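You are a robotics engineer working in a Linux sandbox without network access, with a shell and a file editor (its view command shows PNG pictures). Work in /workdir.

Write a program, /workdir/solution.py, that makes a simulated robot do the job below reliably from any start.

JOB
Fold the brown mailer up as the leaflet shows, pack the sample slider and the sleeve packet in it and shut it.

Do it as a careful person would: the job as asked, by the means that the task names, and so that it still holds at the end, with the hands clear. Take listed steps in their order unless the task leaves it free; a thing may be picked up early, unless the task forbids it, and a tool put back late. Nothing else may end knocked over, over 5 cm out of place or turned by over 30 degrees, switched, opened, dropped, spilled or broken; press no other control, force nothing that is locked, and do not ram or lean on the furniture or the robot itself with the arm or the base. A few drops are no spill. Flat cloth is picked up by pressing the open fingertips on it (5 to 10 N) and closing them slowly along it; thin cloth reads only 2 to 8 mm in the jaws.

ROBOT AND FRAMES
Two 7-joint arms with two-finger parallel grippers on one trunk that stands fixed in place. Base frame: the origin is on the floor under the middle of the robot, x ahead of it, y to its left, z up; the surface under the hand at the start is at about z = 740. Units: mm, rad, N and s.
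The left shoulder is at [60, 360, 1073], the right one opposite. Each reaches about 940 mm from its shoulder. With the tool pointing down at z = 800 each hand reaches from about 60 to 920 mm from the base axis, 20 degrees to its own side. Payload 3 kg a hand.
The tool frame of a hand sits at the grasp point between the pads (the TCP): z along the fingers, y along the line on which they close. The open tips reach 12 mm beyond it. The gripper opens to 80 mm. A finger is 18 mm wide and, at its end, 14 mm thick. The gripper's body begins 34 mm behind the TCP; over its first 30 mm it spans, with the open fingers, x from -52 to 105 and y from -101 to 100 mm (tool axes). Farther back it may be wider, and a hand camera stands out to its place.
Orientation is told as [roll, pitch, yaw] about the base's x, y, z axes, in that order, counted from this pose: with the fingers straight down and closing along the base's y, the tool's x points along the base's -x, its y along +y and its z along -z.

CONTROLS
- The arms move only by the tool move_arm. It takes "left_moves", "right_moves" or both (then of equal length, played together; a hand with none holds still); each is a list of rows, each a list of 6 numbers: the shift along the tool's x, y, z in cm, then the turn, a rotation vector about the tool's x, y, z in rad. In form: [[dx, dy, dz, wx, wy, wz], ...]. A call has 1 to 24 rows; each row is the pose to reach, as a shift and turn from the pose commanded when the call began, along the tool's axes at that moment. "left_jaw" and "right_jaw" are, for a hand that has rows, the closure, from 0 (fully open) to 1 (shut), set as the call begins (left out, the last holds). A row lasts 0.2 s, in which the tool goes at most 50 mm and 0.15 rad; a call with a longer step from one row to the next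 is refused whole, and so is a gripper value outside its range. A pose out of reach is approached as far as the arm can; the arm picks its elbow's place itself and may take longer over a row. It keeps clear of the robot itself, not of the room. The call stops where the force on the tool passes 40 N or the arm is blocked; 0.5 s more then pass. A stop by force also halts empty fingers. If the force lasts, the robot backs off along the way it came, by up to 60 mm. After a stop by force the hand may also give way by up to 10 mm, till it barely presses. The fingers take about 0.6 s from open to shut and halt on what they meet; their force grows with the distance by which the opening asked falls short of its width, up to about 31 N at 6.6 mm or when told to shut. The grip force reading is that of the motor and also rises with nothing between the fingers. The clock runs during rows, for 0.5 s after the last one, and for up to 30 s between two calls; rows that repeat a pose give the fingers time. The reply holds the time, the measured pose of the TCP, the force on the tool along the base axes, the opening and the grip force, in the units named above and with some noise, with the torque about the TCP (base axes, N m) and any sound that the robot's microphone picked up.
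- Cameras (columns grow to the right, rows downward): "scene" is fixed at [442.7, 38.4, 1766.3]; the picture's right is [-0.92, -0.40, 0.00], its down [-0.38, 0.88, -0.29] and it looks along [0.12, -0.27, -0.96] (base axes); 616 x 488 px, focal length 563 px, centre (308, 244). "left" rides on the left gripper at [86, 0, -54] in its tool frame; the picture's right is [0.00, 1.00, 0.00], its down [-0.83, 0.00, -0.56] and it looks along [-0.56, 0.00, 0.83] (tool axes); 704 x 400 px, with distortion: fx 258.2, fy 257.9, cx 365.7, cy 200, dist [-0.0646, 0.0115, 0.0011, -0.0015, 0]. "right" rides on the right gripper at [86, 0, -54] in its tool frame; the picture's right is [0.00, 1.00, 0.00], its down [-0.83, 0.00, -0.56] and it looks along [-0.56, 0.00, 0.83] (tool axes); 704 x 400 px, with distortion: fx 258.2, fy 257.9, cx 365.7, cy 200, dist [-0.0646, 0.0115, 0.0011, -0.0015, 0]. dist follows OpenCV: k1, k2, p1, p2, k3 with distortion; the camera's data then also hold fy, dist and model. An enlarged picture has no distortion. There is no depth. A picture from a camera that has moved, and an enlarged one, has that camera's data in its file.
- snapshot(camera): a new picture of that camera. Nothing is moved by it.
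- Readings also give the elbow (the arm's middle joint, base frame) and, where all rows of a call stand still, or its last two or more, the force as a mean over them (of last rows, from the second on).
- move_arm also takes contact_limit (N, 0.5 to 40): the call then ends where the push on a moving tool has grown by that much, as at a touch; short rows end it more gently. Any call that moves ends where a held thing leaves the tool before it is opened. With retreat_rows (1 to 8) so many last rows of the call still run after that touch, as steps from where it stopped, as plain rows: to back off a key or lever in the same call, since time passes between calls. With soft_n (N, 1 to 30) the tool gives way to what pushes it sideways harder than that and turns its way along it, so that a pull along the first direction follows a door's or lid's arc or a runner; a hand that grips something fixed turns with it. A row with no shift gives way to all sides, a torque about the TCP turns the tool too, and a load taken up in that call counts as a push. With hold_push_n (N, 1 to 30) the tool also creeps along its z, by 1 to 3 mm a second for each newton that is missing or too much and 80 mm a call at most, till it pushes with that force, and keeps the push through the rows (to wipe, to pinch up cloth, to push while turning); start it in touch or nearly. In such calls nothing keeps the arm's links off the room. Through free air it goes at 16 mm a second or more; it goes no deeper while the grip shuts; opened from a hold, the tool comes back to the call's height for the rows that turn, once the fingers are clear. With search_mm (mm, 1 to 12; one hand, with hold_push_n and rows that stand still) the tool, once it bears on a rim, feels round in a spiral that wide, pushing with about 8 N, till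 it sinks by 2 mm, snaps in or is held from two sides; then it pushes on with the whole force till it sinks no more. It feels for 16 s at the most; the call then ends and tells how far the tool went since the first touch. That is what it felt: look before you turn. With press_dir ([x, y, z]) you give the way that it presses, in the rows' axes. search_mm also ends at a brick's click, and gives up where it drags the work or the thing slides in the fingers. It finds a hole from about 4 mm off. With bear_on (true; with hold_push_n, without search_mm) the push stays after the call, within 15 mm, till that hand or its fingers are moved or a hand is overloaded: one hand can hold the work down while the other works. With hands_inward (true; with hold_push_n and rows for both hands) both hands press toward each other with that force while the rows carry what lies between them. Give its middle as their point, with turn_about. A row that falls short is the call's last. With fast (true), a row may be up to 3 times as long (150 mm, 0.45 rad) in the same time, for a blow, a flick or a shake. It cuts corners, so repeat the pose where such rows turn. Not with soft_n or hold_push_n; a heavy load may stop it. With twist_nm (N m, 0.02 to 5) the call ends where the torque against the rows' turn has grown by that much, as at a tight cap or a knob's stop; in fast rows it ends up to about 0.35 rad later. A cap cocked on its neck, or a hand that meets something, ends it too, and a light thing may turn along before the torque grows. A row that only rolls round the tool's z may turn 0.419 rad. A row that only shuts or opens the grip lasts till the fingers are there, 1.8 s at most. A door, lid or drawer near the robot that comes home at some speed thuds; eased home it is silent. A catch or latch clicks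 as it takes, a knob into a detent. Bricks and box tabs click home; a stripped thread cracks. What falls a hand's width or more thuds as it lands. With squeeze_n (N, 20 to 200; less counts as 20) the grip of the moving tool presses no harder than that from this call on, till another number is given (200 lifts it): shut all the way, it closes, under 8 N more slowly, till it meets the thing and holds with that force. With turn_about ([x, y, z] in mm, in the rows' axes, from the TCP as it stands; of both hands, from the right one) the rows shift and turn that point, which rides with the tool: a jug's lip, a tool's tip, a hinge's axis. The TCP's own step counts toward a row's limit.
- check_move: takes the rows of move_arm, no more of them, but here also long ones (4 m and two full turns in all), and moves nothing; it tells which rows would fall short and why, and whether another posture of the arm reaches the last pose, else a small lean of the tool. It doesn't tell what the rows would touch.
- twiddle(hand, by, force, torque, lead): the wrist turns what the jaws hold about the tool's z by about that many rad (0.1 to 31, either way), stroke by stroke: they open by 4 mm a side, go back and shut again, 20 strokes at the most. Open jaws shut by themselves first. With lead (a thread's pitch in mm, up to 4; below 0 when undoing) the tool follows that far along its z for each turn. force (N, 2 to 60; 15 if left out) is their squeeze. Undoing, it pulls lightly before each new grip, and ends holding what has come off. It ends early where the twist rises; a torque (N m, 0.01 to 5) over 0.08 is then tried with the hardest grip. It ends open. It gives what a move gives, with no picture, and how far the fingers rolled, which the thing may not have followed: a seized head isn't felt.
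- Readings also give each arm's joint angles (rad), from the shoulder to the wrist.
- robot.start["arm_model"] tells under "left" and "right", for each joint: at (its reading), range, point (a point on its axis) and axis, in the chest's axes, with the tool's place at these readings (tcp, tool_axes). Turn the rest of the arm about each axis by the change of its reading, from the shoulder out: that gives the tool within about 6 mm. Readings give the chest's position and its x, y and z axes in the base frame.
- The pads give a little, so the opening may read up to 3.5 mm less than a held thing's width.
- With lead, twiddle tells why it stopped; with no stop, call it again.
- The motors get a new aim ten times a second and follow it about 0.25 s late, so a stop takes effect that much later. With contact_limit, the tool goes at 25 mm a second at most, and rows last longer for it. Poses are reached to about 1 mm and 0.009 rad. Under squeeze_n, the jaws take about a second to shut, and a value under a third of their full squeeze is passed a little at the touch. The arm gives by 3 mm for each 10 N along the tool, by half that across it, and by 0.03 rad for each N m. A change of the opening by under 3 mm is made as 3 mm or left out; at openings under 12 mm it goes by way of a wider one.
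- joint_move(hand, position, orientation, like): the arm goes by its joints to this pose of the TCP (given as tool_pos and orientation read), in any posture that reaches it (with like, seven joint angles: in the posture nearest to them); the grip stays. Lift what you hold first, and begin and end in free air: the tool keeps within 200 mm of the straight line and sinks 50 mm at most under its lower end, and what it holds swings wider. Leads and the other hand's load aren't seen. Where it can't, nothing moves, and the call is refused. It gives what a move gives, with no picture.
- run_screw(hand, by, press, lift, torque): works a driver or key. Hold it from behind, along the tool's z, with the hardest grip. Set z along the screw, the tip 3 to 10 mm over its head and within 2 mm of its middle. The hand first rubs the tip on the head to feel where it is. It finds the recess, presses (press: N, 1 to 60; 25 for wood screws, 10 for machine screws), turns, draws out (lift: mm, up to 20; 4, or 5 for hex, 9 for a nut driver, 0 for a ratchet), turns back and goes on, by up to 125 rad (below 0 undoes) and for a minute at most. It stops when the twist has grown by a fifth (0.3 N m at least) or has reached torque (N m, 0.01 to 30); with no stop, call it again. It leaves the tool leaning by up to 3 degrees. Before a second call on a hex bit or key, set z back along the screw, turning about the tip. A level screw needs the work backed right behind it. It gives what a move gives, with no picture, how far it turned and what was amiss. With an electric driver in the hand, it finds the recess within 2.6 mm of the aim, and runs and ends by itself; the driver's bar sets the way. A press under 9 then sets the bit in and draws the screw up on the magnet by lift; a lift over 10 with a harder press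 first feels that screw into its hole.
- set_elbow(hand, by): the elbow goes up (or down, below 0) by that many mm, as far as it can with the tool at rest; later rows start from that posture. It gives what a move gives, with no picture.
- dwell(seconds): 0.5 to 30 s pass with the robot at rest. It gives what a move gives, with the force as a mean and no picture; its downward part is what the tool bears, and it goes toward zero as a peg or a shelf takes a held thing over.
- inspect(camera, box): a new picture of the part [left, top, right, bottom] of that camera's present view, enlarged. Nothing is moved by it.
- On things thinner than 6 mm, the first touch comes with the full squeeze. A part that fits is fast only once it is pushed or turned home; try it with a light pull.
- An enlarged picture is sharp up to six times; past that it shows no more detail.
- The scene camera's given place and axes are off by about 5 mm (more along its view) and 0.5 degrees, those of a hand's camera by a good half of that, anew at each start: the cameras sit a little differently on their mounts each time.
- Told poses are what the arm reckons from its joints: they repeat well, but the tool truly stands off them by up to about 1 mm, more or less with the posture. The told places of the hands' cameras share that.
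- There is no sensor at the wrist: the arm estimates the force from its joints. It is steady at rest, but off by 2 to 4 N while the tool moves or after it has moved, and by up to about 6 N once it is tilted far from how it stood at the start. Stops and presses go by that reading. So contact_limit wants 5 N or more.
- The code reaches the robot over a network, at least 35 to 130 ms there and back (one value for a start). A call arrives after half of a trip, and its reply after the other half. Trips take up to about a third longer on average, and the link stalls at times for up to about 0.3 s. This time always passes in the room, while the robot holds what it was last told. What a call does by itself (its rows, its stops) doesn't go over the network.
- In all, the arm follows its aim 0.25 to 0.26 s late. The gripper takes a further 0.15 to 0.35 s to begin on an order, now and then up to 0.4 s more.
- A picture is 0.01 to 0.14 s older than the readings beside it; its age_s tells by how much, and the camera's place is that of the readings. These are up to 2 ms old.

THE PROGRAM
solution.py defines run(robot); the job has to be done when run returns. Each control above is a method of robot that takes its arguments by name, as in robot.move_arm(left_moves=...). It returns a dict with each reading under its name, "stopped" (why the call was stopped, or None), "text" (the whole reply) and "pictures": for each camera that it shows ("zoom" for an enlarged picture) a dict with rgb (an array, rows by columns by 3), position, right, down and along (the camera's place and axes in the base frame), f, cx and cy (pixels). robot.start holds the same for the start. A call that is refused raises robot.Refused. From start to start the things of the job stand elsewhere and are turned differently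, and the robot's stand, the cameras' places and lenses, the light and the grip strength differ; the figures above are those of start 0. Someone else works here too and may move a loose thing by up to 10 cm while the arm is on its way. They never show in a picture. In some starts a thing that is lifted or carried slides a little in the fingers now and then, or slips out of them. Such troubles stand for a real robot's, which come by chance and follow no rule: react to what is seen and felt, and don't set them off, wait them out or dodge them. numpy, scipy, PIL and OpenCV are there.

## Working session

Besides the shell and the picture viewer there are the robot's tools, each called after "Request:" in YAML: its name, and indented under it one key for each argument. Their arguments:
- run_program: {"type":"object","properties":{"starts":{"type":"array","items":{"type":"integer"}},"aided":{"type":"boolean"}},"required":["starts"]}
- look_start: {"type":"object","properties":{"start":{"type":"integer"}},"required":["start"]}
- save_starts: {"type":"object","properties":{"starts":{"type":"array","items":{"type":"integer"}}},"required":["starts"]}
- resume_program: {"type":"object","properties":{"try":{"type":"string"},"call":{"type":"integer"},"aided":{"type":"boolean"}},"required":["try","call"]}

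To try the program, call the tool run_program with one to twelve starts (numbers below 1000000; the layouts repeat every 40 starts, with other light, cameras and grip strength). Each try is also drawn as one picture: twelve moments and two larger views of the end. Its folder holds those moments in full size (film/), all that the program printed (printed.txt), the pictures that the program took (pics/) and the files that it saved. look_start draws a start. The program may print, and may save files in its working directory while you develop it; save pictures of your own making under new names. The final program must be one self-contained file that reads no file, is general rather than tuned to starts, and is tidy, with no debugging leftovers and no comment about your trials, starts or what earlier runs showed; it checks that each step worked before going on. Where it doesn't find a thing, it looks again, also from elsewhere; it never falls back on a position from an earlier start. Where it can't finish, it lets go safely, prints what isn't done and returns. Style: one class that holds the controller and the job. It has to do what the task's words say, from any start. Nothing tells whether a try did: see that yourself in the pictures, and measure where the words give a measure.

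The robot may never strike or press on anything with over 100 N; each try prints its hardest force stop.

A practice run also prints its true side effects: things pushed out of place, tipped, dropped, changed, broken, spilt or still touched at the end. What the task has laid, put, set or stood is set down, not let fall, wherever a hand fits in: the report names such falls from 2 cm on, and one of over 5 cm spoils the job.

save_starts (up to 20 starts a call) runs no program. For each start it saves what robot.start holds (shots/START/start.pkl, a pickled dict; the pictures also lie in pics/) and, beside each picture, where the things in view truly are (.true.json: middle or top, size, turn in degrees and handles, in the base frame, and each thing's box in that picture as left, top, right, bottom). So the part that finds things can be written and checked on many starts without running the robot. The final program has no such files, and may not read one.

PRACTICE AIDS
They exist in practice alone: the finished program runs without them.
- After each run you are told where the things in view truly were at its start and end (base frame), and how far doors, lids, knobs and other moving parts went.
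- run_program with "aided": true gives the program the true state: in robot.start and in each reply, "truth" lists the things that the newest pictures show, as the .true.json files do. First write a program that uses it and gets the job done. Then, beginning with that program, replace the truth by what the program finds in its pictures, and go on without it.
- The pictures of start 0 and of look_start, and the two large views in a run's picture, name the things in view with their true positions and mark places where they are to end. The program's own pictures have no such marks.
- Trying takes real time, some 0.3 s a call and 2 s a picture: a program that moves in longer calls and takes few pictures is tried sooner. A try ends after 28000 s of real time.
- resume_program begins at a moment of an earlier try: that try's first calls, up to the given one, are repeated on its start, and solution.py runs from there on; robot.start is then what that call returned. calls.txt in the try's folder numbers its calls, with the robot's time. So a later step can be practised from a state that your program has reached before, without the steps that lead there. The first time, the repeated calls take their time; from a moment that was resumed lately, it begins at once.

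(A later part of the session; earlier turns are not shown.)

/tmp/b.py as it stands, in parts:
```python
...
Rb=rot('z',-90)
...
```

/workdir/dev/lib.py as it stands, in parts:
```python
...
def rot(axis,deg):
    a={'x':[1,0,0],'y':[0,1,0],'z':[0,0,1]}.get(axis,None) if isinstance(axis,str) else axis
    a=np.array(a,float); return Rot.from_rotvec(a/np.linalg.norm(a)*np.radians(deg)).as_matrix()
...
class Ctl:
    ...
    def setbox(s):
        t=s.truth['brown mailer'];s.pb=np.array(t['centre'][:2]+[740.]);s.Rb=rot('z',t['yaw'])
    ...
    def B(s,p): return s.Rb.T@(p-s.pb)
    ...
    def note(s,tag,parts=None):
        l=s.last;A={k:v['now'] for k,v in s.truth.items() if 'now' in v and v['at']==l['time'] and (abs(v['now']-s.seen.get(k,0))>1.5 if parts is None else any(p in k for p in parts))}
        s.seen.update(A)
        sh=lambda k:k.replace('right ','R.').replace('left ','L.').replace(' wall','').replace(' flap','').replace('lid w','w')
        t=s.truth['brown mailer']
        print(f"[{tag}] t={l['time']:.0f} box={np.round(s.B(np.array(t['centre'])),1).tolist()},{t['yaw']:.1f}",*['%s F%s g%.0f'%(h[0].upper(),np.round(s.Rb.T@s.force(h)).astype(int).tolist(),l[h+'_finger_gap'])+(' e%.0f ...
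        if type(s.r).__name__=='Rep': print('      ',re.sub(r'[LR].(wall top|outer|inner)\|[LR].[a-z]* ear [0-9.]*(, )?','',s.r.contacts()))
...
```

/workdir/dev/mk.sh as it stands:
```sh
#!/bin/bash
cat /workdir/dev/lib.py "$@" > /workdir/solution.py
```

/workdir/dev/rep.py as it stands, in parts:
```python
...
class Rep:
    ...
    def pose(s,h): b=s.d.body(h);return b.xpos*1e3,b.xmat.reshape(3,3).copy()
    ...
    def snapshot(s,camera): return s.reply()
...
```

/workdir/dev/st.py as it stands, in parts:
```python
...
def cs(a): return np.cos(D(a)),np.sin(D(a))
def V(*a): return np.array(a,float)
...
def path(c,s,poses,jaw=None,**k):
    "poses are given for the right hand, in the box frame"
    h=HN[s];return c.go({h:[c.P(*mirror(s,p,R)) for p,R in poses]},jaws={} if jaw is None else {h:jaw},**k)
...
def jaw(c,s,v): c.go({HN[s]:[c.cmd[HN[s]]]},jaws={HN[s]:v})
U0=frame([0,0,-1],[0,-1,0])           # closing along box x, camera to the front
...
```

Request:
resume_program:
  try: "runs/046_start6"
  call: 216
  aided: true

```text
start 6: the program ran to its end; ended at 560 s after 46 calls; force stops 0; side effects: sample box back is still touched; sample box flap is still touched; picture: runs/048_start6/film.png
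truly, at the start (base frame, mm): brown mailer middle [496.0, 14.0, 741.0], turned 90.0 degrees; sample slider middle [631.0, 370.0, 749.0], turned -123.0 degrees; brown mailer inside top [492.0, 14.0, 743.0], turned 90.0 degrees; sleeve packet middle [674.0, -159.0, 749.0], turned -146.0 degrees; brown mailer left front ear middle [580.0, -100.0, 741.0], turned to -0.0 degrees (shut 90.0, open 0.0); brown mailer left wall top middle [496.0, -146.0, 741.0], turned to 0.0 degrees (shut 90.0, open 0.0); brown mailer left inner wall middle [496.0, -180.0, 741.0], turned to 0.0 degrees (shut 90.0, open 0.0); brown mailer left outer wall middle [496.0, -111.0, 741.0], turned to -0.0 degrees (shut 90.0, open 0.0); brown mailer front wall middle [581.0, 14.0, 741.0], turned to 0.0 degrees (shut 90.0, open 0.0); brown mailer left back ear middle [412.0, -100.0, 741.0], turned to 0.0 degrees (shut 90.0, open 0.0); brown mailer right inner wall middle [496.0, 208.0, 741.0], turned to 0.0 degrees (shut 90.0, open 0.0); brown mailer right wall top middle [496.0, 174.0, 741.0], turned to 0.0 degrees (shut 90.0, open 0.0); brown mailer right front ear middle [580.0, 128.0, 741.0], turned to -0.0 degrees (shut 90.0, open 0.0); brown mailer right outer wall middle [496.0, 139.0, 741.0], turned to -0.0 degrees (shut 90.0, open 0.0); brown mailer back wall middle [410.0, 14.0, 741.0], turned to -0.0 degrees (shut 90.0, open 0.0); brown mailer right back ear middle [412.0, 128.0, 741.0], turned to -0.0 degrees (shut 90.0, open 0.0)
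truly, at the end (base frame, mm): brown mailer middle [492.0, -75.0, 765.0], turned -180.0 degrees; sample slider middle [631.0, 370.0, 749.0], turned -123.0 degrees; brown mailer inside top [492.0, -79.0, 766.0], turned -180.0 degrees; sleeve packet middle [674.0, -159.0, 749.0], turned -146.0 degrees; brown mailer back wall middle [492.0, -127.0, 798.0], turned to 90.3 degrees (shut 90.0, open 0.0); brown mailer front wall middle [492.0, -20.0, 794.0], turned to 90.3 degrees (shut 90.0, open 0.0); brown mailer lid middle [492.0, -124.0, 882.0], turned to -1.0 degrees (shut 90.0, open 0.0); brown mailer right back ear middle [402.0, -104.0, 795.0], turned to 89.5 degrees (shut 90.0, open 0.0); brown mailer tuck flap middle [491.0, -99.0, 949.0], turned to 57.9 degrees (shut 90.0, open 0.0); brown mailer right lid wing middle [410.0, -101.0, 881.0], turned to 90.8 degrees (shut 90.0, open 0.0); brown mailer right wall top middle [402.0, -72.0, 828.0], turned to 80.4 degrees (shut 90.0, open 0.0); brown mailer left lid wing middle [573.0, -101.0, 882.0], turned to 91.2 degrees (shut 90.0, open 0.0); brown mailer left wall top middle [582.0, -72.0, 829.0], turned to 81.2 degrees (shut 90.0, open 0.0); brown mailer right inner wall middle [406.0, -74.0, 797.0], turned to 98.9 degrees (shut 90.0, open 0.0); brown mailer left inner wall middle [578.0, -73.0, 798.0], turned to 98.1 degrees (shut 90.0, open 0.0); brown mailer right outer wall middle [399.0, -74.0, 796.0], turned to 89.6 degrees (shut 90.0, open 0.0)
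truly, parts that move: brown mailer left front ear turns from 90 (shut) to 0 (open) degrees: -0 at the start, -0 to 89.5 on the way, 89.5 at the end; brown mailer left wall top turns from 90 (shut) to 0 (open) degrees: 0 at the start, 0 to 81.2 on the way, 81.2 at the end; brown mailer left inner wall turns from 90 (shut) to 0 (open) degrees: 0 at the start, 0 to 98.2 on the way, 98.1 at the end; brown mailer left outer wall turns from 90 (shut) to 0 (open) degrees: -0 at the start, -0 to 89.6 on the way, 89.6 at the end; brown mailer front wall turns from 90 (shut) to 0 (open) degrees: 0 at the start, 0 to 90.4 on the way, 90.3 at the end; brown mailer left back ear turns from 90 (shut) to 0 (open) degrees: 0 at the start, 0 to 89.5 on the way, 89.5 at the end; brown mailer right inner wall turns from 90 (shut) to 0 (open) degrees: 0 at the start, 0 to 98.9 on the way, 98.9 at the end; brown mailer right wall top turns from 90 (shut) to 0 (open) degrees: 0 at the start, 0 to 80.4 on the way, 80.4 at the end
ack ear=90
[tuck pinched] t=487 box=[0.0, 0.0, 2.0],-180.0 L F[1, 1, 4] g2 e266 R F[-6, 0, -1] g80 e-559 
[tuck] t=490 box=[-1.0, -5.0, 6.0],-180.0 L F[-3, -2, 6] g2 e503 R F[-7, 0, -1] g80 e-562 tuck=90
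[tuck back] t=502 box=[-0.0, -3.0, 4.0],180.0 L F[0, -1, -1] g2 e387 R F[-7, 0, -1] g80 e-562 tuck=53
[tuck off] t=505 box=[-1.0, -3.0, 1.0],180.0 L F[1, 1, 2] g48 e427 R F[-6, 0, -2] g80 e-562 
[shut0] t=518 box=[-1.0, -3.0, 1.0],180.0 L F[0, -1, 3] g60 e121 R F[-6, -1, -1] g80 e-562 
[shut1] t=520 box=[-1.0, -3.0, 1.0],180.0 L F[0, 2, 1] g60 e143 R F[-5, -1, -2] g80 e-562 lid=3 tuck=58
[shut2] t=521 box=[-0.0, -5.0, 1.0],180.0 L F[0, 2, 3] g60 e173 R F[-6, 0, -2] g80 e-562 back=91 lid=8 tuck=70
[shut3] t=522 box=[-1.0, -5.0, 1.0],180.0 L F[0, 2, 5] g60 e191 R F[-6, 0, -1] g80 e-562 lid=10 tuck=85
[shut4] t=523 box=[-1.0, -5.0, 1.0],180.0 L F[-1, 1, 7] g60 e204 R F[-6, 0, -1] g80 e-562 tuck=98
[shut5] t=524 box=[-1.0, -5.0, 1.0],180.0 L F[0, 1, 7] g60 e215 R F[-6, 0, -1] g80 e-562 lid=12 tuck=112
[shut6] t=526 box=[-1.0, -5.0, 1.0],-180.0 L F[0, 2, 3] g60 e223 R F[-6, 0, -2] g80 e-562 lid=-0 tuck=70
[shut7] t=527 box=[-1.0, -5.0, 1.0],180.0 L F[-3, 1, 5] g60 e219 R F[-7, 1, -2] g80 e-562 lid=5 tuck=87
[shut8] t=528 box=[-1.0, -5.0, 1.0],180.0 L F[-1, 0, 9] g60 e218 R F[-7, 1, -2] g80 e-562 lid=11 tuck=111
[shut9] t=529 box=[-1.0, -5.0, 1.0],180.0 L F[-1, 1, 7] g60 e216 R F[-7, 1, -2] g80 e-562 lid=9 tuck=123
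[shut10] t=530 box=[-1.0, -5.0, 1.0],180.0 L F[2, 0, 6] g60 e213 R F[-7, 1, -2] g80 e-562 lid=6 tuck=129
[shut11] t=531 box=[-1.0, -4.0, 1.0],180.0 L F[1, 1, 4] g60 e212 R F[-7, 1, -2] g80 e-562 lid=0
[off0] t=532 box=[-1.0, -4.0, 1.0],180.0 L F[0, 3, 0] g60 e219 R F[-7, 1, -2] g80 e-562 
[off1] t=534 box=[-1.0, -4.0, 1.0],180.0 L F[0, 0, 0] g60 e243 R F[-7, 1, -2] g80 e-562 tuck=69
[off2] t=536 box=[-0.0, -7.0, 10.0],-180.0 L F[1, -2, 2] g60 e221 R F[-7, 0, -2] g80 e-562 
[down0] t=538 box=[-0.0, -8.0, 2.0],-180.0 L F[1, 2, 3] g60 e212 R F[-7, 0, -2] g80 e-562 tuck=66
[down1] t=539 box=[-1.0, -8.0, 3.0],-180.0 L F[1, 1, 4] g60 e208 R F[-7, 0, -2] g80 e-562 
[down2] t=540 box=[-1.0, -6.0, 3.0],180.0 L F[-1, 0, 2] g60 e202 R F[-6, 0, -2] g80 e-562 
[down3] t=541 box=[-1.0, -5.0, 4.0],180.0 L F[-1, 1, 4] g60 e200 R F[-6, 0, -2] g80 e-562 
[up] t=551 box=[-2.0, 2.0, 25.0],-180.0 L F[2, 0, 0] g60 e220 R F[-6, 0, -2] g80 e-562 tuck=58
[end] t=560 box=[-2.0, 2.0, 25.0],-180.0 L F[2, 1, 0] g60 e220 R F[-6, 0, -2] g80 e-562 L.wing=91 lid=-1 tuck=58 R.wing=91
```

```bash
cd /workdir/dev; grep -n joint_move ../runs/048_start6/calls.txt | tail -2; cat > e17.py <<'E'
def run(robot):
    c=Ctl(robot);c.setbox();s=-1
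    def on(l,t,d=22,off=1.5):
        (cl,sl),(ca,sa)=cs(l),cs(l+t);R=rot('x',-np.clip((140-l-t)*.42,0,38))@U0
        return V(0,54-104.5*sl-d*sa+off*ca,64.5+104.5*cl+d*ca+off*sa)-R@V(-8.9,0,12.3),R
    p,R=on(0,53,off=25);path(c,s,[(p+V(0,0,30),R)]);jaw(c,s,1-60/80);path(c,s,[on(0,53,off=10)])
    for a in((0,53),(5,58),(10,65),(14,72),(18,78),(22,84),(26,90),(30,96),(36,102),(42,108)):
        path(c,s,[on(*a)],step=8);c.note(str(a),['lid','tuck','back wall']);p,R=c.pose('left');e=c.B(p+R@V(-8.9,0,12.3))
        T=c.truth;l=T['lid']['now']+T['back wall']['now']-90;t=T['tuck flap']['now'];b=c.B(np.array(T['brown mailer']['centre']))
        q=e-V(0,b[1]+54-104.5*cs(l)[1],64.5+104.5*cs(l)[0]);ca,sa=cs(l+t)
        print('    d=%.1f off=%.1f'%(-q[1]*sa+q[2]*ca,q[1]*ca+q[2]*sa),'err',c.Rb.T@(p-c.cmd['left'][0]).round(1))
        if a[0]==22: robot.snapshot(camera='left');robot.snapshot(camera='scene')
E
./mk.sh st.py e17.py
```

```text
227:227 479.2 s joint_move
238:238 512.6 s joint_move
```

```bash
cd /workdir; ls; ls dev runs | head -120; cat dev/lib.py
```

```text
dev
pics
runs
shots
solution.py
start0
dev:
arm.py
e1.py
e10.py
e11.py
e12.py
e13.py
e14.py
e15.py
e16.py
e17.py
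e2.py
e3.py
e4.py
e5.py
e6.py
e7.py
e8.py
e9.py
last.sh
lib.py
links.py
mk.sh
rect.py
rep.py
rows.py
st.py
t.sh

runs:
003_start2
004_start2
005_start3
006_start3
007_start3
008_start3
009_start3
010_start3
011_start3
012_start3
013_start3
014_start3
015_start3
016_start3
017_start3
018_start3
019_start3
020_start3
021_start3
022_start6
023_start6
024_start6
025_start6
026_start6
027_start6
028_start6
029_start6
030_start6
031_start6
032_start6
033_start6
034_start6
035_start6
036_start6
037_start6
038_start6
039_start6
040_start6
041_start6
042_start6
043_start6
044_start6
045_start6
046_start6
047_start6
048_start6
import numpy as np, json, cv2, time, re
from PIL import Image
from scipy.spatial.transform import Rotation as Rot
R0=np.diag([-1.,1.,-1.])
def rpy2R(o): return Rot.from_euler('xyz',o).as_matrix()@R0
def R2rpy(R): return Rot.from_matrix(R@R0).as_euler('xyz')
def rot(axis,deg):
    a={'x':[1,0,0],'y':[0,1,0],'z':[0,0,1]}.get(axis,None) if isinstance(axis,str) else axis
    a=np.array(a,float); return Rot.from_rotvec(a/np.linalg.norm(a)*np.radians(deg)).as_matrix()
def frame(z,x):
    z=np.array(z,float);z/=np.linalg.norm(z);x=np.array(x,float);x-=z*(x@z);x/=np.linalg.norm(x)
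    return np.column_stack([x,np.cross(z,x),z])
def project(pic,P):
    P=np.atleast_2d(P)-pic['position']
    v=np.stack([P@pic['right'],P@pic['down'],P@pic['along']],1)
    x,y=v[:,0]/v[:,2],v[:,1]/v[:,2]
    if pic.get('dist') is not None:
        k1,k2,p1,p2,k3=pic['dist'];r2=x*x+y*y;g=1+k1*r2+k2*r2**2+k3*r2**3
        x,y=x*g+2*p1*x*y+p2*(r2+2*x*x),y*g+p1*(r2+2*y*y)+2*p2*x*y
    return np.stack([pic['cx']+pic['f']*x,pic['cy']+pic.get('fy',pic['f'])*y],1)
def loadpic(path):
    d=json.load(open(path[:-4]+'.json'))
    for k in ('position','right','down','along'): d[k]=np.array(d[k])
    d['rgb']=np.array(Image.open(path).convert('RGB'));return d
class Ctl:
    def __init__(s,robot):
        s.r=robot;s.strict=True;s.last=robot.start;s.cmd={};s.truth={};s.seen={};s.take(robot.start)
        for h in('left','right'): s.sync(h)
    def take(s,r):
        if 'left_tool_pos' in r: s.last=r
        if 'left_elbow' in r: open('log.txt','a').write(json.dumps({k:r[k] for k in r if k.startswith(('left_','right_','time'))})+'\n')
        for t in r.get('truth') or []:
            s.truth[t['name'].replace('brown mailer ','')]=dict(t,at=s.last['time'])
        return r
    def pose(s,h): return np.array(s.last[h+'_tool_pos'],float),rpy2R(s.last[h+'_orientation'])
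    def sync(s,h): s.cmd[h]=s.pose(h)
    def force(s,h): return np.array(s.last[h+'_wrist_force'])
    def jm(s,h,p,R,**k):
        k.setdefault('like',[0.35,-0.1,0.1,2.5,0.2,0.8,-0.7])
        s.take(s.r.joint_move(hand=h,position=[float(a) for a in p],orientation=[float(a) for a in R2rpy(R)],**k));s.cmd[h]=(np.array(p,float),R)
        assert not s.last['stopped'],s.last['stopped']
    def go(s,paths,step=40,astep=0.13,jaws={},hold=0,**kw):
        "paths: hand -> list of (p,R); equal lengths"
        hs=list(paths);n=len(paths[hs[0]]);rows={h:[] for h in hs};prev={h:s.cmd[h] for h in hs}
        for i in range(n):
            m=1
            for h in hs:
                p,R=paths[h][i];p0,Ra=prev[h]
                m=max(m,int(np.ceil(np.linalg.norm(p-p0)/step-1e-6)),int(np.ceil(Rot.from_matrix(Ra.T@R).magnitude()/astep-1e-6)))
            for h in hs:
                p,R=paths[h][i];p=np.array(p,float);p0,Ra=prev[h];w=Rot.from_matrix(Ra.T@R).as_rotvec()
                for j in range(1,m+1): rows[h].append((p0+(p-p0)*j/m,Ra@Rot.from_rotvec(w*j/m).as_matrix()))
                prev[h]=(p,R)
        for h in hs: rows[h]+= [rows[h][-1]]*hold
        N=len(rows[hs[0]])
        for a in range(0,N,24):
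            args=dict(kw)
            for h in hs:
                p0,Ra=s.cmd[h]
                args[h+'_moves']=[[float(v) for v in np.r_[Ra.T@(p-p0)/10,Rot.from_matrix(Ra.T@R).as_rotvec()]] for p,R in rows[h][a:a+24]]
                if h in jaws and a==0: args[h+'_jaw']=jaws[h]
            r=s.take(s.r.move_arm(**args))
            notes=[l for l in r['text'].split('\n') if l and not l.startswith(('left_','right_','time','chest','left joints','right joints','stops so far'))]
            if notes: print('  NOTE',[n.replace('(the readings are from after the stop); the commanded pose is now the measured one','').replace('the force on the tool passed its limit ','') for n in notes])
            if r['stopped'] and s.strict: raise RuntimeError('stopped')
            if r['stopped']:
                for h in ('left','right'): s.sync(h)
                return r
            for h in hs: s.cmd[h]=rows[h][a:a+24][-1]
            if any('short' in l for l in notes):
                for h in hs: s.sync(h)
                return r
        return r
    def show(s,tag='',parts=()):
        l=s.last
        print(tag,'t=%.1f'%l['time'],*['%s %s e%s F%s g%.0f'%(h[0].upper(),np.round(s.B(s.pose(h)[0]),1).tolist(),np.round(s.Rb.T@(s.pose(h)[0]-s.cmd[h][0]),1).tolist(),np.round(s.Rb.T@s.force(h),1).tolist(),l[h+'_finger_gap']) for h in('left','right')],{k:(s.truth[k]['now'] if s.truth[k]['at']==l['time'] else '?') for k in parts if k in s.truth})
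    def setbox(s):
        t=s.truth['brown mailer'];s.pb=np.array(t['centre'][:2]+[740.]);s.Rb=rot('z',t['yaw'])
    def W(s,p): return s.pb+s.Rb@np.array(p,float)
    def B(s,p): return s.Rb.T@(p-s.pb)
    def P(s,p,R): return (s.W(p),s.Rb@R)
    def mv(s,h,p,R=None,**k):
        R=s.cmd[h][1] if R is None else s.Rb@R
        return s.go({h:[(s.W(p),R)]},**k)
    def tr(s,parts):
        s.take(s.r.dwell(seconds=0.5));return {k:s.truth[k]['now'] for k in parts if k in s.truth}
    def note(s,tag,parts=None):
        l=s.last;A={k:v['now'] for k,v in s.truth.items() if 'now' in v and v['at']==l['time'] and (abs(v['now']-s.seen.get(k,0))>1.5 if parts is None else any(p in k for p in parts))}
        s.seen.update(A)
        sh=lambda k:k.replace('right ','R.').replace('left ','L.').replace(' wall','').replace(' flap','').replace('lid w','w')
        t=s.truth['brown mailer']
        print(f"[{tag}] t={l['time']:.0f} box={np.round(s.B(np.array(t['centre'])),1).tolist()},{t['yaw']:.1f}",*['%s F%s g%.0f'%(h[0].upper(),np.round(s.Rb.T@s.force(h)).astype(int).tolist(),l[h+'_finger_gap'])+(' e%.0f'%l[h+'_elbow'][1] if h+'_elbow' in l else '') for h in('left','right')],' '.join(f'{sh(k)}={v:.0f}' for k,v in A.items()))
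        if type(s.r).__name__=='Rep': print('      ',re.sub(r'[LR].(wall top|outer|inner)\|[LR].[a-z]* ear [0-9.]*(, )?','',s.r.contacts()))
    def view(s,*a,**k):
        if type(s.r).__name__=='Rep': s.r.view(*a,**k)
```

```bash
cd /workdir; cat dev/st.py; echo ------; cat dev/e17.py; cat dev/mk.sh; cat dev/t.sh
```

```text
def D(a): return np.radians(a)
def cs(a): return np.cos(D(a)),np.sin(D(a))
def V(*a): return np.array(a,float)
HN={1:'right',-1:'left'}
def mirror(s,p,R):
    M=np.diag([s,1.,1.]);return M@np.array(p,float),M@R@np.diag([1.,s,1.])
def path(c,s,poses,jaw=None,**k):
    "poses are given for the right hand, in the box frame"
    h=HN[s];return c.go({h:[c.P(*mirror(s,p,R)) for p,R in poses]},jaws={} if jaw is None else {h:jaw},**k)
def station(c,s):
    h=HN[s];p,R=c.cmd[h];st=V(max(c.pb[0],430),c.pb[1]-290*s,960)
    if np.linalg.norm(p-st)>1: c.go({h:[(V(p[0],p[1],max(p[2],850)),R),(st,R)]})
    return st
def jump(c,s,p,R,**k):
    "by way of a station high up at the side, where the arm takes a good posture"
    st=station(c,s);c.jm(HN[s],st,c.P(*mirror(s,p,R))[1],**k);path(c,s,[(V(p[0],p[1],max(p[2],110)),R),(p,R)])
DOWN=frame([0,0,-1],[1,0,0])          # closing along box y, camera outward
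def lean(a): return rot('y',a)@DOWN   # wrist leans outward
def wallgrip(th,psi,x=55,r=52,beta=0,dz=0,comp=0):
    "hand on the front wall while the floor stands at th about the back crease"
    ct,st=cs(th);cp,sp=cs(psi)
    q=V(x,54-(108-comp)*ct-r*cp,1.5+dz+(108-comp)*st+r*sp)
    return q,rot('x',90-psi)@lean(beta)
def drop(R):
    "how far the closed fingertips reach below the TCP"
    return abs(R[2,0])*8.9+abs(R[2,1])*13+abs(R[2,2])*12.3
def press(c,s,p,R,n=12,half=13):
    "bear down on the card at p"
    h=HN[s];p=V(*p)+V(0,0,abs(R[2,0])*8.9+abs(R[2,1])*half+abs(R[2,2])*12.3)
    path(c,s,[(p+V(0,0,12),R)]);path(c,s,[(p+V(0,0,3),R)],step=5)
    path(c,s,[(p-V(0,0,n/2.8),R)],step=1.2)
def jaw(c,s,v): c.go({HN[s]:[c.cmd[HN[s]]]},jaws={HN[s]:v})
U0=frame([0,0,-1],[0,-1,0])           # closing along box x, camera to the front
def tip(p,R,y): return V(*p)-R@V(0,y,8),R
def grip(th=0,psi=90,comp=0,dz=0): return wallgrip(th,psi,70,50,5,dz,comp)
def backfold(c):
    def edge(a,r=62.3):
        ca,sa=cs(a);k=np.clip((a-36)/36,0,1);R=rot('x',30*(1-k))@lean(20*k-15)
        return V(70,-54-r*ca-1.5*sa,1.5+r*sa-1.5*ca)-R@V(0,40,-3-4*k),R
    H=rot('x',.4)@lean(20);jump(c,-1,V(35,58,80),H);jump(c,1,edge(0,75)[0]+V(0,0,70),edge(0)[1],like=[.5,.6,0,2.5,-1.5,.9,.7])
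    jaw(c,-1,0);jaw(c,1,0);press(c,-1,(35,58,3),H,22,half=53)
    path(c,1,[edge(0,75),edge(-8,75),edge(-8)],step=20);c.note('at')
    trace(c,1,[edge(a) for a in range(0,73,6)],'lifted',step=8)
    path(c,1,[grip()],jaw=.5,step=8);path(c,1,[grip()],jaw=1,hold=4);c.note('pinch');c.view(90,5,tag='pinch');assert c.last['right_finger_gap']>1.5
    path(c,-1,[(V(35,58,35),H),(V(60,200,45),lean(30))],jaw=0.75);press(c,-1,(60,200,3),lean(30),15)
    path(c,1,[grip(t,max(90,t-8),comp=min(1,t/15)) for t in range(8,113,8)]);c.note('112');c.view(90,5,tag='112')
    path(c,-1,[(V(60,200,22),lean(30)),(V(70,222,30),lean(30)),(V(250,222,110),lean(30))])
    path(c,1,[grip(t,max(90,t-8),comp=1) for t in range(118,143,6)]);c.note('145');c.view(90,5,tag='145')
    c.take(c.r.dwell(seconds=9))
    path(c,1,[grip(t,max(90,t-8),comp=0) for t in list(range(140,0,-10))]+[grip()]);bear(c,1);c.note('back');c.view(90,5,tag='back');c.setbox()
def ok(c,**k):
    for n,v in k.items(): assert c.truth[n.replace('_',' ')]['now']>v,n
def trace(c,s,poses,tag,**k):
    if tag not in TRACE: path(c,s,poses,**k);return c.note(tag)
    for i,p in enumerate(poses): path(c,s,[p],**k);c.note(tag+str(i));c.view(VIEW[0]*s,VIEW[1],tag=tag+str(i),span=VIEW[2])
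import os
BIAS=float(os.environ.get('BIAS',3))
TRACE=os.environ.get('TRACE','shut down off').split();VIEW=eval(os.environ.get('VIEW','(60,50,400)'))
def bear(c,s,n=10):
    "lower the hand until it bears on the work with about n newtons"
    h=HN[s]
    for _ in range(5):
        p,R=c.cmd[h];e=(c.pose(h)[0]-p)[2]*2.8
        if abs(e-n)<2.5: break
        c.go({h:[(p-V(0,0,min(4,(n-e)/2.8)),R)]},step=1.3)
def ears(c,s):
    g=lambda x,y,z=32:tip((x,y,z),U0,46.5)
    jump(c,s,*g(165,-80,100));jaw(c,s,0)
    trace(c,s,[g(165,-80),g(126,-75),g(124,-50),g(114,-33),g(98,-24),g(78,-20),g(60,-21),g(50,-26)],'f',step=10)
    c.take(c.r.dwell(seconds=3))
    trace(c,s,[g(60,-21),g(78,-20),g(98,-22),g(125,-22),g(190,-22,90)],'f-off',step=15)
    f=lambda x,y,z=28:tip((x,y,z),lean(38),-21.5)
    path(c,s,[f(190,88,90)],jaw=1-30/80)
    trace(c,s,[f(170,88),f(126,88),f(126,60),f(120,40),f(111,20),f(140,30),f(180,40)],'b1',step=12)
    F=rot('x',22)@U0
    g=lambda x,y,z=33:tip((x,y,z),F,46.5)
    path(c,s,[f(200,30,80),g(175,30,70)],jaw=0)
    trace(c,s,[g(158,30),g(155,60),g(138,58),g(124,40),g(106,24),g(92,20),g(78,22),g(62,30),g(52,38)],'b2',step=10)
    c.take(c.r.dwell(seconds=3))
    trace(c,s,[g(62,30),g(78,22),g(102,18),g(125,18),g(190,20,90)],'b2-off',step=15)
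def deep(psi): return wallgrip(0,psi,76,29.5,0)
def swap(c,s,pose):
    "hand s takes over the front wall"
    p,R=pose;jump(c,s,p+V(15,0,80),R);jaw(c,s,0.8)
    path(c,s,[(p+V(0,0,55),R),pose],step=15);path(c,s,[pose],jaw=1,hold=4);c.note('both')
    p,R=held(c,-s);jaw(c,-s,0.8);path(c,-s,[(p+V(0,0,60),R),(p+V(150,0,110),R)]);bear(c,s);c.note('swapped')
def pitch(c,s,a,**k):
    "turn the held front wall inward by a degrees"
    base=held(c,s);n=int(np.ceil(abs(a)/4));path(c,s,[turned(base,'x',-a*i/n,(0,-54,0)) for i in range(1,n+1)],**k)
def held(c,s): return mirror(s,c.B(c.cmd[HN[s]][0]),c.Rb.T@c.cmd[HN[s]][1])
def turned(pose,axis,a,o):
    p,R=pose;Q=rot(axis,a);return V(*o)+Q@(p-V(*o)),Q@R
def upright(c,s):
    "pull the lid forward by its wing so that the back wall stands"
    f=lambda x,y,z=84:tip((x,y,z),rot('y',72)@frame([0,0,-1],[-1,0,0]),40)
    jump(c,s,*f(190,105));jaw(c,s,0)
    trace(c,s,[f(107,105),f(107,43)],'upright',step=12)
    pitch(c,-s,7.5);c.note('clamped')
    trace(c,s,[f(107,75),f(122,100,110),f(122,145,115),f(122,120,115),f(190,120,115)],'let go',step=15)
def rolled(a,pose):
    p,R=pose;Q=rot('y',a);o=V(93.3,0,0);return o+Q@(p-o),Q@R
def L(x,z,t,g): R=rot('y',t)@U0;return V(x,0,z)-R@V(0,-g/2,12.3),R
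def side(c,s):
    H=HN[-s];base=mirror(-s,c.B(c.pose(H)[0]),R0)[0],held(c,-s)[1]
    jump(c,s,*L(260,80,40,80));jaw(c,s,0)
    path(c,-s,[base]+[rolled(a,base) for a in (2,4,6,8)]);c.note('rolled')
    trace(c,s,[L(250,16,40,80),L(205,16,40,80)],'under',step=15)
    path(c,-s,[rolled(a,base) for a in (6,4,2,0)]);bear(c,-s,12);c.note('down')
    arc=lambda a,r:L(93.3+r*cs(a)[0]+2*cs(a)[1],1.5+r*cs(a)[1]-2*cs(a)[0],40,80)
    trace(c,s,[arc(a,110) for a in (20,35,50,65,80,95)],'lift',step=15)
    c.take(c.r.dwell(seconds=2))
    trace(c,s,[arc(75,110),arc(55,112),L(185,130,40,80),L(230,130,40,80)],'loose',step=20)
def rollover(c,s,ease=True):
    G=42;path(c,s,[L(240,130,40,80)])
    path(c,s,[L(240,50,55,G)],jaw=1-G/80,hold=3)
    trace(c,s,[L(190,40,55,G),L(150,40,55,G),L(120,40,55,G),L(96,40,55,G),L(95.5,40,40,G),L(95.5,40,25,G),L(95.5,40,12,G),L(95.5,36,0,G),L(95.5,23,0,G)],'roll',step=10,astep=0.08)
    for g in (32,22,12):
        path(c,s,[L(95.5,23,0,g)],jaw=1-g/80,hold=3);c.note('g%d'%g)
    path(c,s,[L(95,23,0,9.8)],jaw=1,hold=4);c.note('shut')
    if ease: pitch(c,-s,-3)
    path(c,s,[L(95,23,0,9.8)],jaw=1-8.5/80,hold=5)
    path(c,s,[L(95,14,0,9.8)],step=1.3);c.note('pressed')
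    path(c,s,[L(95,23,0,9.8)],step=4)
    jaw(c,s,0.7);c.note('opened');path(c,s,[L(95,100,0,9.8),L(200,130,0,9.8)]);c.note('left it')
def take(c,s,pose):
    "grip the front wall, coming in from the side in front of the wing"
    p,R=pose;jump(c,s,V(170,-112,95),R);jaw(c,s,0)
    path(c,s,[(V(p[0],-112,92),R),(p+V(0,-22,38),R),(p+V(0,-22,0),R),pose],step=20);path(c,s,[pose],jaw=1,hold=5);bear(c,s);c.note('taken')
def leave(c,s):
    p,R=held(c,s);path(c,s,[(p,R)],jaw=0,hold=3);path(c,s,[(p+V(0,-22,4),R),(p+V(0,-22,42),R),(V(p[0],-112,95),R)],step=20)
def flat(a): return rot('y',a)@frame([0,0,-1],[-1,0,0])
def tuck(c,s):
    def on(l,t,d=52,off=0):
        (cl,sl),(ca,sa)=cs(l),cs(l+t)
        return V(0,54-104.5*sl-d*sa+off*ca,64.5+104.5*cl+d*ca+off*sa),rot('x',l+t)@flat(0)
    jump(c,s,*on(0,0,110));jaw(c,s,0);path(c,s,[on(0,0)],step=15);path(c,s,[on(0,0)],jaw=1,hold=5);c.note('tuck pinched')
    trace(c,s,[on(-min(6,t/5),t) for t in range(7,92,7)],'tuck')
    c.take(c.r.dwell(seconds=9))
    trace(c,s,[on(-4,t) for t in range(85,50,-8)],'tuck back');jaw(c,s,0.4)
    trace(c,s,[on(-4,53,110)],'tuck off',step=15)
def stop(c,s):
    B=rot('z',90)@flat(74);b=lambda y,z=52:(V(0,y,z),B)
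    jump(c,s,*b(120,90),like=[-1.2,.6,1.3,2.5,.8,1,.7]);print(c.last['right_elbow']);jaw(c,s,0);path(c,s,[b(95),b(69.8)],step=8);c.note('stop')
def wing(c,s,near=False):
    R=flat(80)
    f=lambda x,y,g=48:(V(x,y,124)-R@V(0,-g/2,12.3),R)
    (path(c,s,[f(190,105)]) if near else jump(c,s,*f(190,105)));jaw(c,s,1-48/80)
    trace(c,s,[f(120,100),f(118,50),f(104,32),f(84,24),f(64,23),f(50,32),f(47,36)],'wing',step=10)
    path(c,s,[f(47,60-WG,WG)],jaw=1-WG/80,hold=3);c.note('wing pinched');c.view(20*s,70,tag='pinched',span=400)
    c.take(c.r.dwell(seconds=2.5))
    path(c,s,[f(47,36)],jaw=1-48/80,hold=2)
    trace(c,s,[f(64,23),f(100,23),f(190,23)],'wing off',step=15)
WG=float(os.environ.get('WG',17))
def swing(c,s):
    "turn the box so that its lid faces the other hand"
    bear(c,s,3);base=held(c,s);dx=c.Rb.T@V(max(0,490-c.pb[0]),70-c.pb[1],0);path(c,s,[(turned(base,'z',a,(0,0,0))[0]+dx*a/90,turned(base,'z',a,(0,0,0))[1]) for a in range(6,91,6)]);c.setbox();c.note('swung')
DD=float(os.environ.get('DD',30))
def shut(c,s):
    def on(l,t,d=DD,off=1.5):
        (cl,sl),(ca,sa)=cs(l),cs(l+t);R=rot('x',-np.clip((140-l-t)*.42,0,38))@U0
        return V(0,54-104.5*sl-d*sa+off*ca,64.5+104.5*cl+d*ca+off*sa)-R@V(-8.9,0,12.3),R
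    p,R=on(0,45,off=25);jump(c,s,p+V(0,0,30),R);jaw(c,s,1-60/80)
    trace(c,s,[on(0,45,off=20)]+[on(*a) for a in((8,47),(16,58),(18,75),(18,92),(20,107),(32,116),(45,119),(55,119),(62,117),(68,112),(71,107))],'shut',step=8)
    p,R=held(c,s)
    trace(c,s,[(p+V(0,-14,2),R),(p+V(0,-18,60),R),(V(0,-28,135),R)],'off',step=8)
    trace(c,s,[(V(0,-33,z),U0) for z in(100,88,80,76)],'down',step=5)
    c.take(c.r.dwell(seconds=8))
    trace(c,s,[(V(0,-33,z),U0) for z in(130,)],'up',step=10)
    c.take(c.r.dwell(seconds=8));c.note('end',['lid','tuck'])
def table_edge(p):
    xs=np.arange(230,520,2.);ys=np.arange(-450,450,5.)
    X,Y=np.meshgrid(xs,ys,indexing='ij');uv=project(p,np.c_[X.ravel(),Y.ravel(),np.full(X.size,740)]).astype(np.float32)
    im=cv2.remap(p['rgb'],uv[:,0].reshape(X.shape),uv[:,1].reshape(X.shape),cv2.INTER_LINEAR).astype(float).mean(2)+1
    g=np.clip(np.log(im[4:]/im[:-4]),-.5,.5).mean(1);return xs[2+g.argmax()]
def park(c):
    c.jm('left',V(350,600,1100),R0);c.jm('right',V(350,-600,1100),R0)
def drag(c,goal):
    c.setbox();yaw=c.truth['brown mailer']['yaw'];d=(-90-yaw+180)%360-180
    a=c.pb+V(0,0,11.5);b=V(*goal,751.5)
    c.jm('right',a+V(0,0,100),rot('z',-d/2)@R0)
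    c.go({'right':[(a+V(0,0,10),rot('z',-d/2)@R0)]},jaws={'right':0});c.go({'right':[(a,rot('z',-d/2)@R0)]},step=3);c.note('press')
    c.go({'right':[(b,rot('z',d/2)@R0)]},step=10,astep=0.06);c.note('dragged')
    c.go({'right':[(b+V(0,0,150),rot('z',d/2)@R0)]});c.setbox();print(c.pb,c.truth['brown mailer']['yaw'])
def wrap(a): return (a+180)%360-180
def touch(c,spots,R=R0,top=755.3):
    "press both closed hands down on the given spots; returns measured heights"
    c.go({h:[(V(*p,top+8),R)] for h,p in spots.items()},jaws={h:1 for h in spots})
    c.go({h:[(V(*p,top-3.5),R)] for h,p in spots.items()},step=4,hold=1)
    z={h:c.pose(h)[0][2] for h in spots};print('touch',z,[c.force(h).tolist() for h in spots])
    c.go({h:[(V(*p,top+12),R)] for h,p in spots.items()});return z
def notch(p,yaw,sx,sy,gap):
    Rz=rot('z',yaw);half=lambda n:8.9*abs(n[0])+13*abs(n[1])
    return (V(*p,0)+Rz@V(sx*(139.6+gap+half(Rz[:,0])),sy*(55.5+gap+half(Rz[:,1])),0))[:2]
def cage(c,goal,turn):
    for _ in range(4):
        c.setbox();p0=c.pb[:2];y0=c.truth['brown mailer']['yaw']
        left=wrap(-90-y0)
        if abs(left)>100 and left*turn<0: left+=360*turn
        if abs(left)<2 and np.linalg.norm(p0-goal)<5: return
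        best=None
        for sx in(1,-1):
            for sy in(1,-1):
                lam=wrap(y0+np.degrees(np.arctan2(sy*66,sx*150))+90)
                if abs(lam)>78: continue
                d=np.clip(lam+left,-78,78)-lam
                k=(round(abs(left-d)),max(abs(lam),abs(lam+d)))
                if best is None or k<best[0]: best=(k,sx,sy,d)
        _,sx,sy,d=best;p1=p0+(goal-p0)*(d/left if abs(left)>20 else 1);print('stroke',sx,sy,d,p1)
        S={'right':(sx,sy),'left':(-sx,-sy)}
        on={h:c.W([s[0]*145,0,0])[:2] for h,s in S.items()}
        out={h:notch(p0,y0,*s,12) for h,s in S.items()}
        on={h:(c.W([s[0]*120,0,0])[:2]) for h,s in S.items()}
        c.go({h:[(V(p0[0],p0[1]+(250 if h=='left' else -250),880),R0),(V(*out[h],860),R0)] for h in S})
        z={h:752.3 for h in S}
        c.go({h:[(V(*out[h],762),R0)] for h in S},jaws={h:1 for h in S})
        dz={h:1.3 for h in S}
        def to(pts,**k):
            r=c.go({h:[(V(*q[h],z[h]+dz[h]),R0) for q in pts] for h in S},**k)
            e={h:c.pose(h)[0][2]-z[h] for h in S};print(' %.1f/%.1f'%tuple(e.values()),end='')
            for h in S: dz[h]+=0.8*(1.3-e[h])
        to([out]);to([out])
        to([{h:notch(p0,y0,*s,1) for h,s in S.items()}],step=4)
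        n=int(np.ceil((abs(D(d))*165+np.linalg.norm(p1-p0))/40))
        for i in range(n):
            to([{h:notch(p0+(p1-p0)*t,y0+d*t,*s,1) for h,s in S.items()} for t in (i+np.arange(1,5)/4)/n])
        c.go({h:[(V(*notch(p1,y0+d,*s,5),765),R0),(V(*notch(p1,y0+d,*s,5),860),R0)] for h,s in S.items()})
        t=c.truth['brown mailer'];print('\nerr',np.array(t['centre'][:2])-p1,wrap(t['yaw']-y0-d))
------
def run(robot):
    c=Ctl(robot);c.setbox();s=-1
    def on(l,t,d=22,off=1.5):
        (cl,sl),(ca,sa)=cs(l),cs(l+t);R=rot('x',-np.clip((140-l-t)*.42,0,38))@U0
        return V(0,54-104.5*sl-d*sa+off*ca,64.5+104.5*cl+d*ca+off*sa)-R@V(-8.9,0,12.3),R
    p,R=on(0,53,off=25);path(c,s,[(p+V(0,0,30),R)]);jaw(c,s,1-60/80);path(c,s,[on(0,53,off=10)])
    for a in((0,53),(5,58),(10,65),(14,72),(18,78),(22,84),(26,90),(30,96),(36,102),(42,108)):
        path(c,s,[on(*a)],step=8);c.note(str(a),['lid','tuck','back wall']);p,R=c.pose('left');e=c.B(p+R@V(-8.9,0,12.3))
        T=c.truth;l=T['lid']['now']+T['back wall']['now']-90;t=T['tuck flap']['now'];b=c.B(np.array(T['brown mailer']['centre']))
        q=e-V(0,b[1]+54-104.5*cs(l)[1],64.5+104.5*cs(l)[0]);ca,sa=cs(l+t)
        print('    d=%.1f off=%.1f'%(-q[1]*sa+q[2]*ca,q[1]*ca+q[2]*sa),'err',c.Rb.T@(p-c.cmd['left'][0]).round(1))
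        if a[0]==22: robot.snapshot(camera='left');robot.snapshot(camera='scene')
#!/bin/bash
cat /workdir/dev/lib.py "$@" > /workdir/solution.py
#!/bin/bash
# run an experiment on the local replica; REP holds its arguments
cd /workdir/dev; (cat lib.py "$@"; echo "
if __name__=='__main__':
    from rep import Rep,K
    r=Rep($REP);t0=time.time();run(r);print('real %.0f s'%(time.time()-t0))
    if r.film: r.sheet()") > /tmp/t$$.py; PYTHONPATH=/workdir/dev:$PYTHONPATH python /tmp/t$$.py; rm /tmp/t$$.py
```

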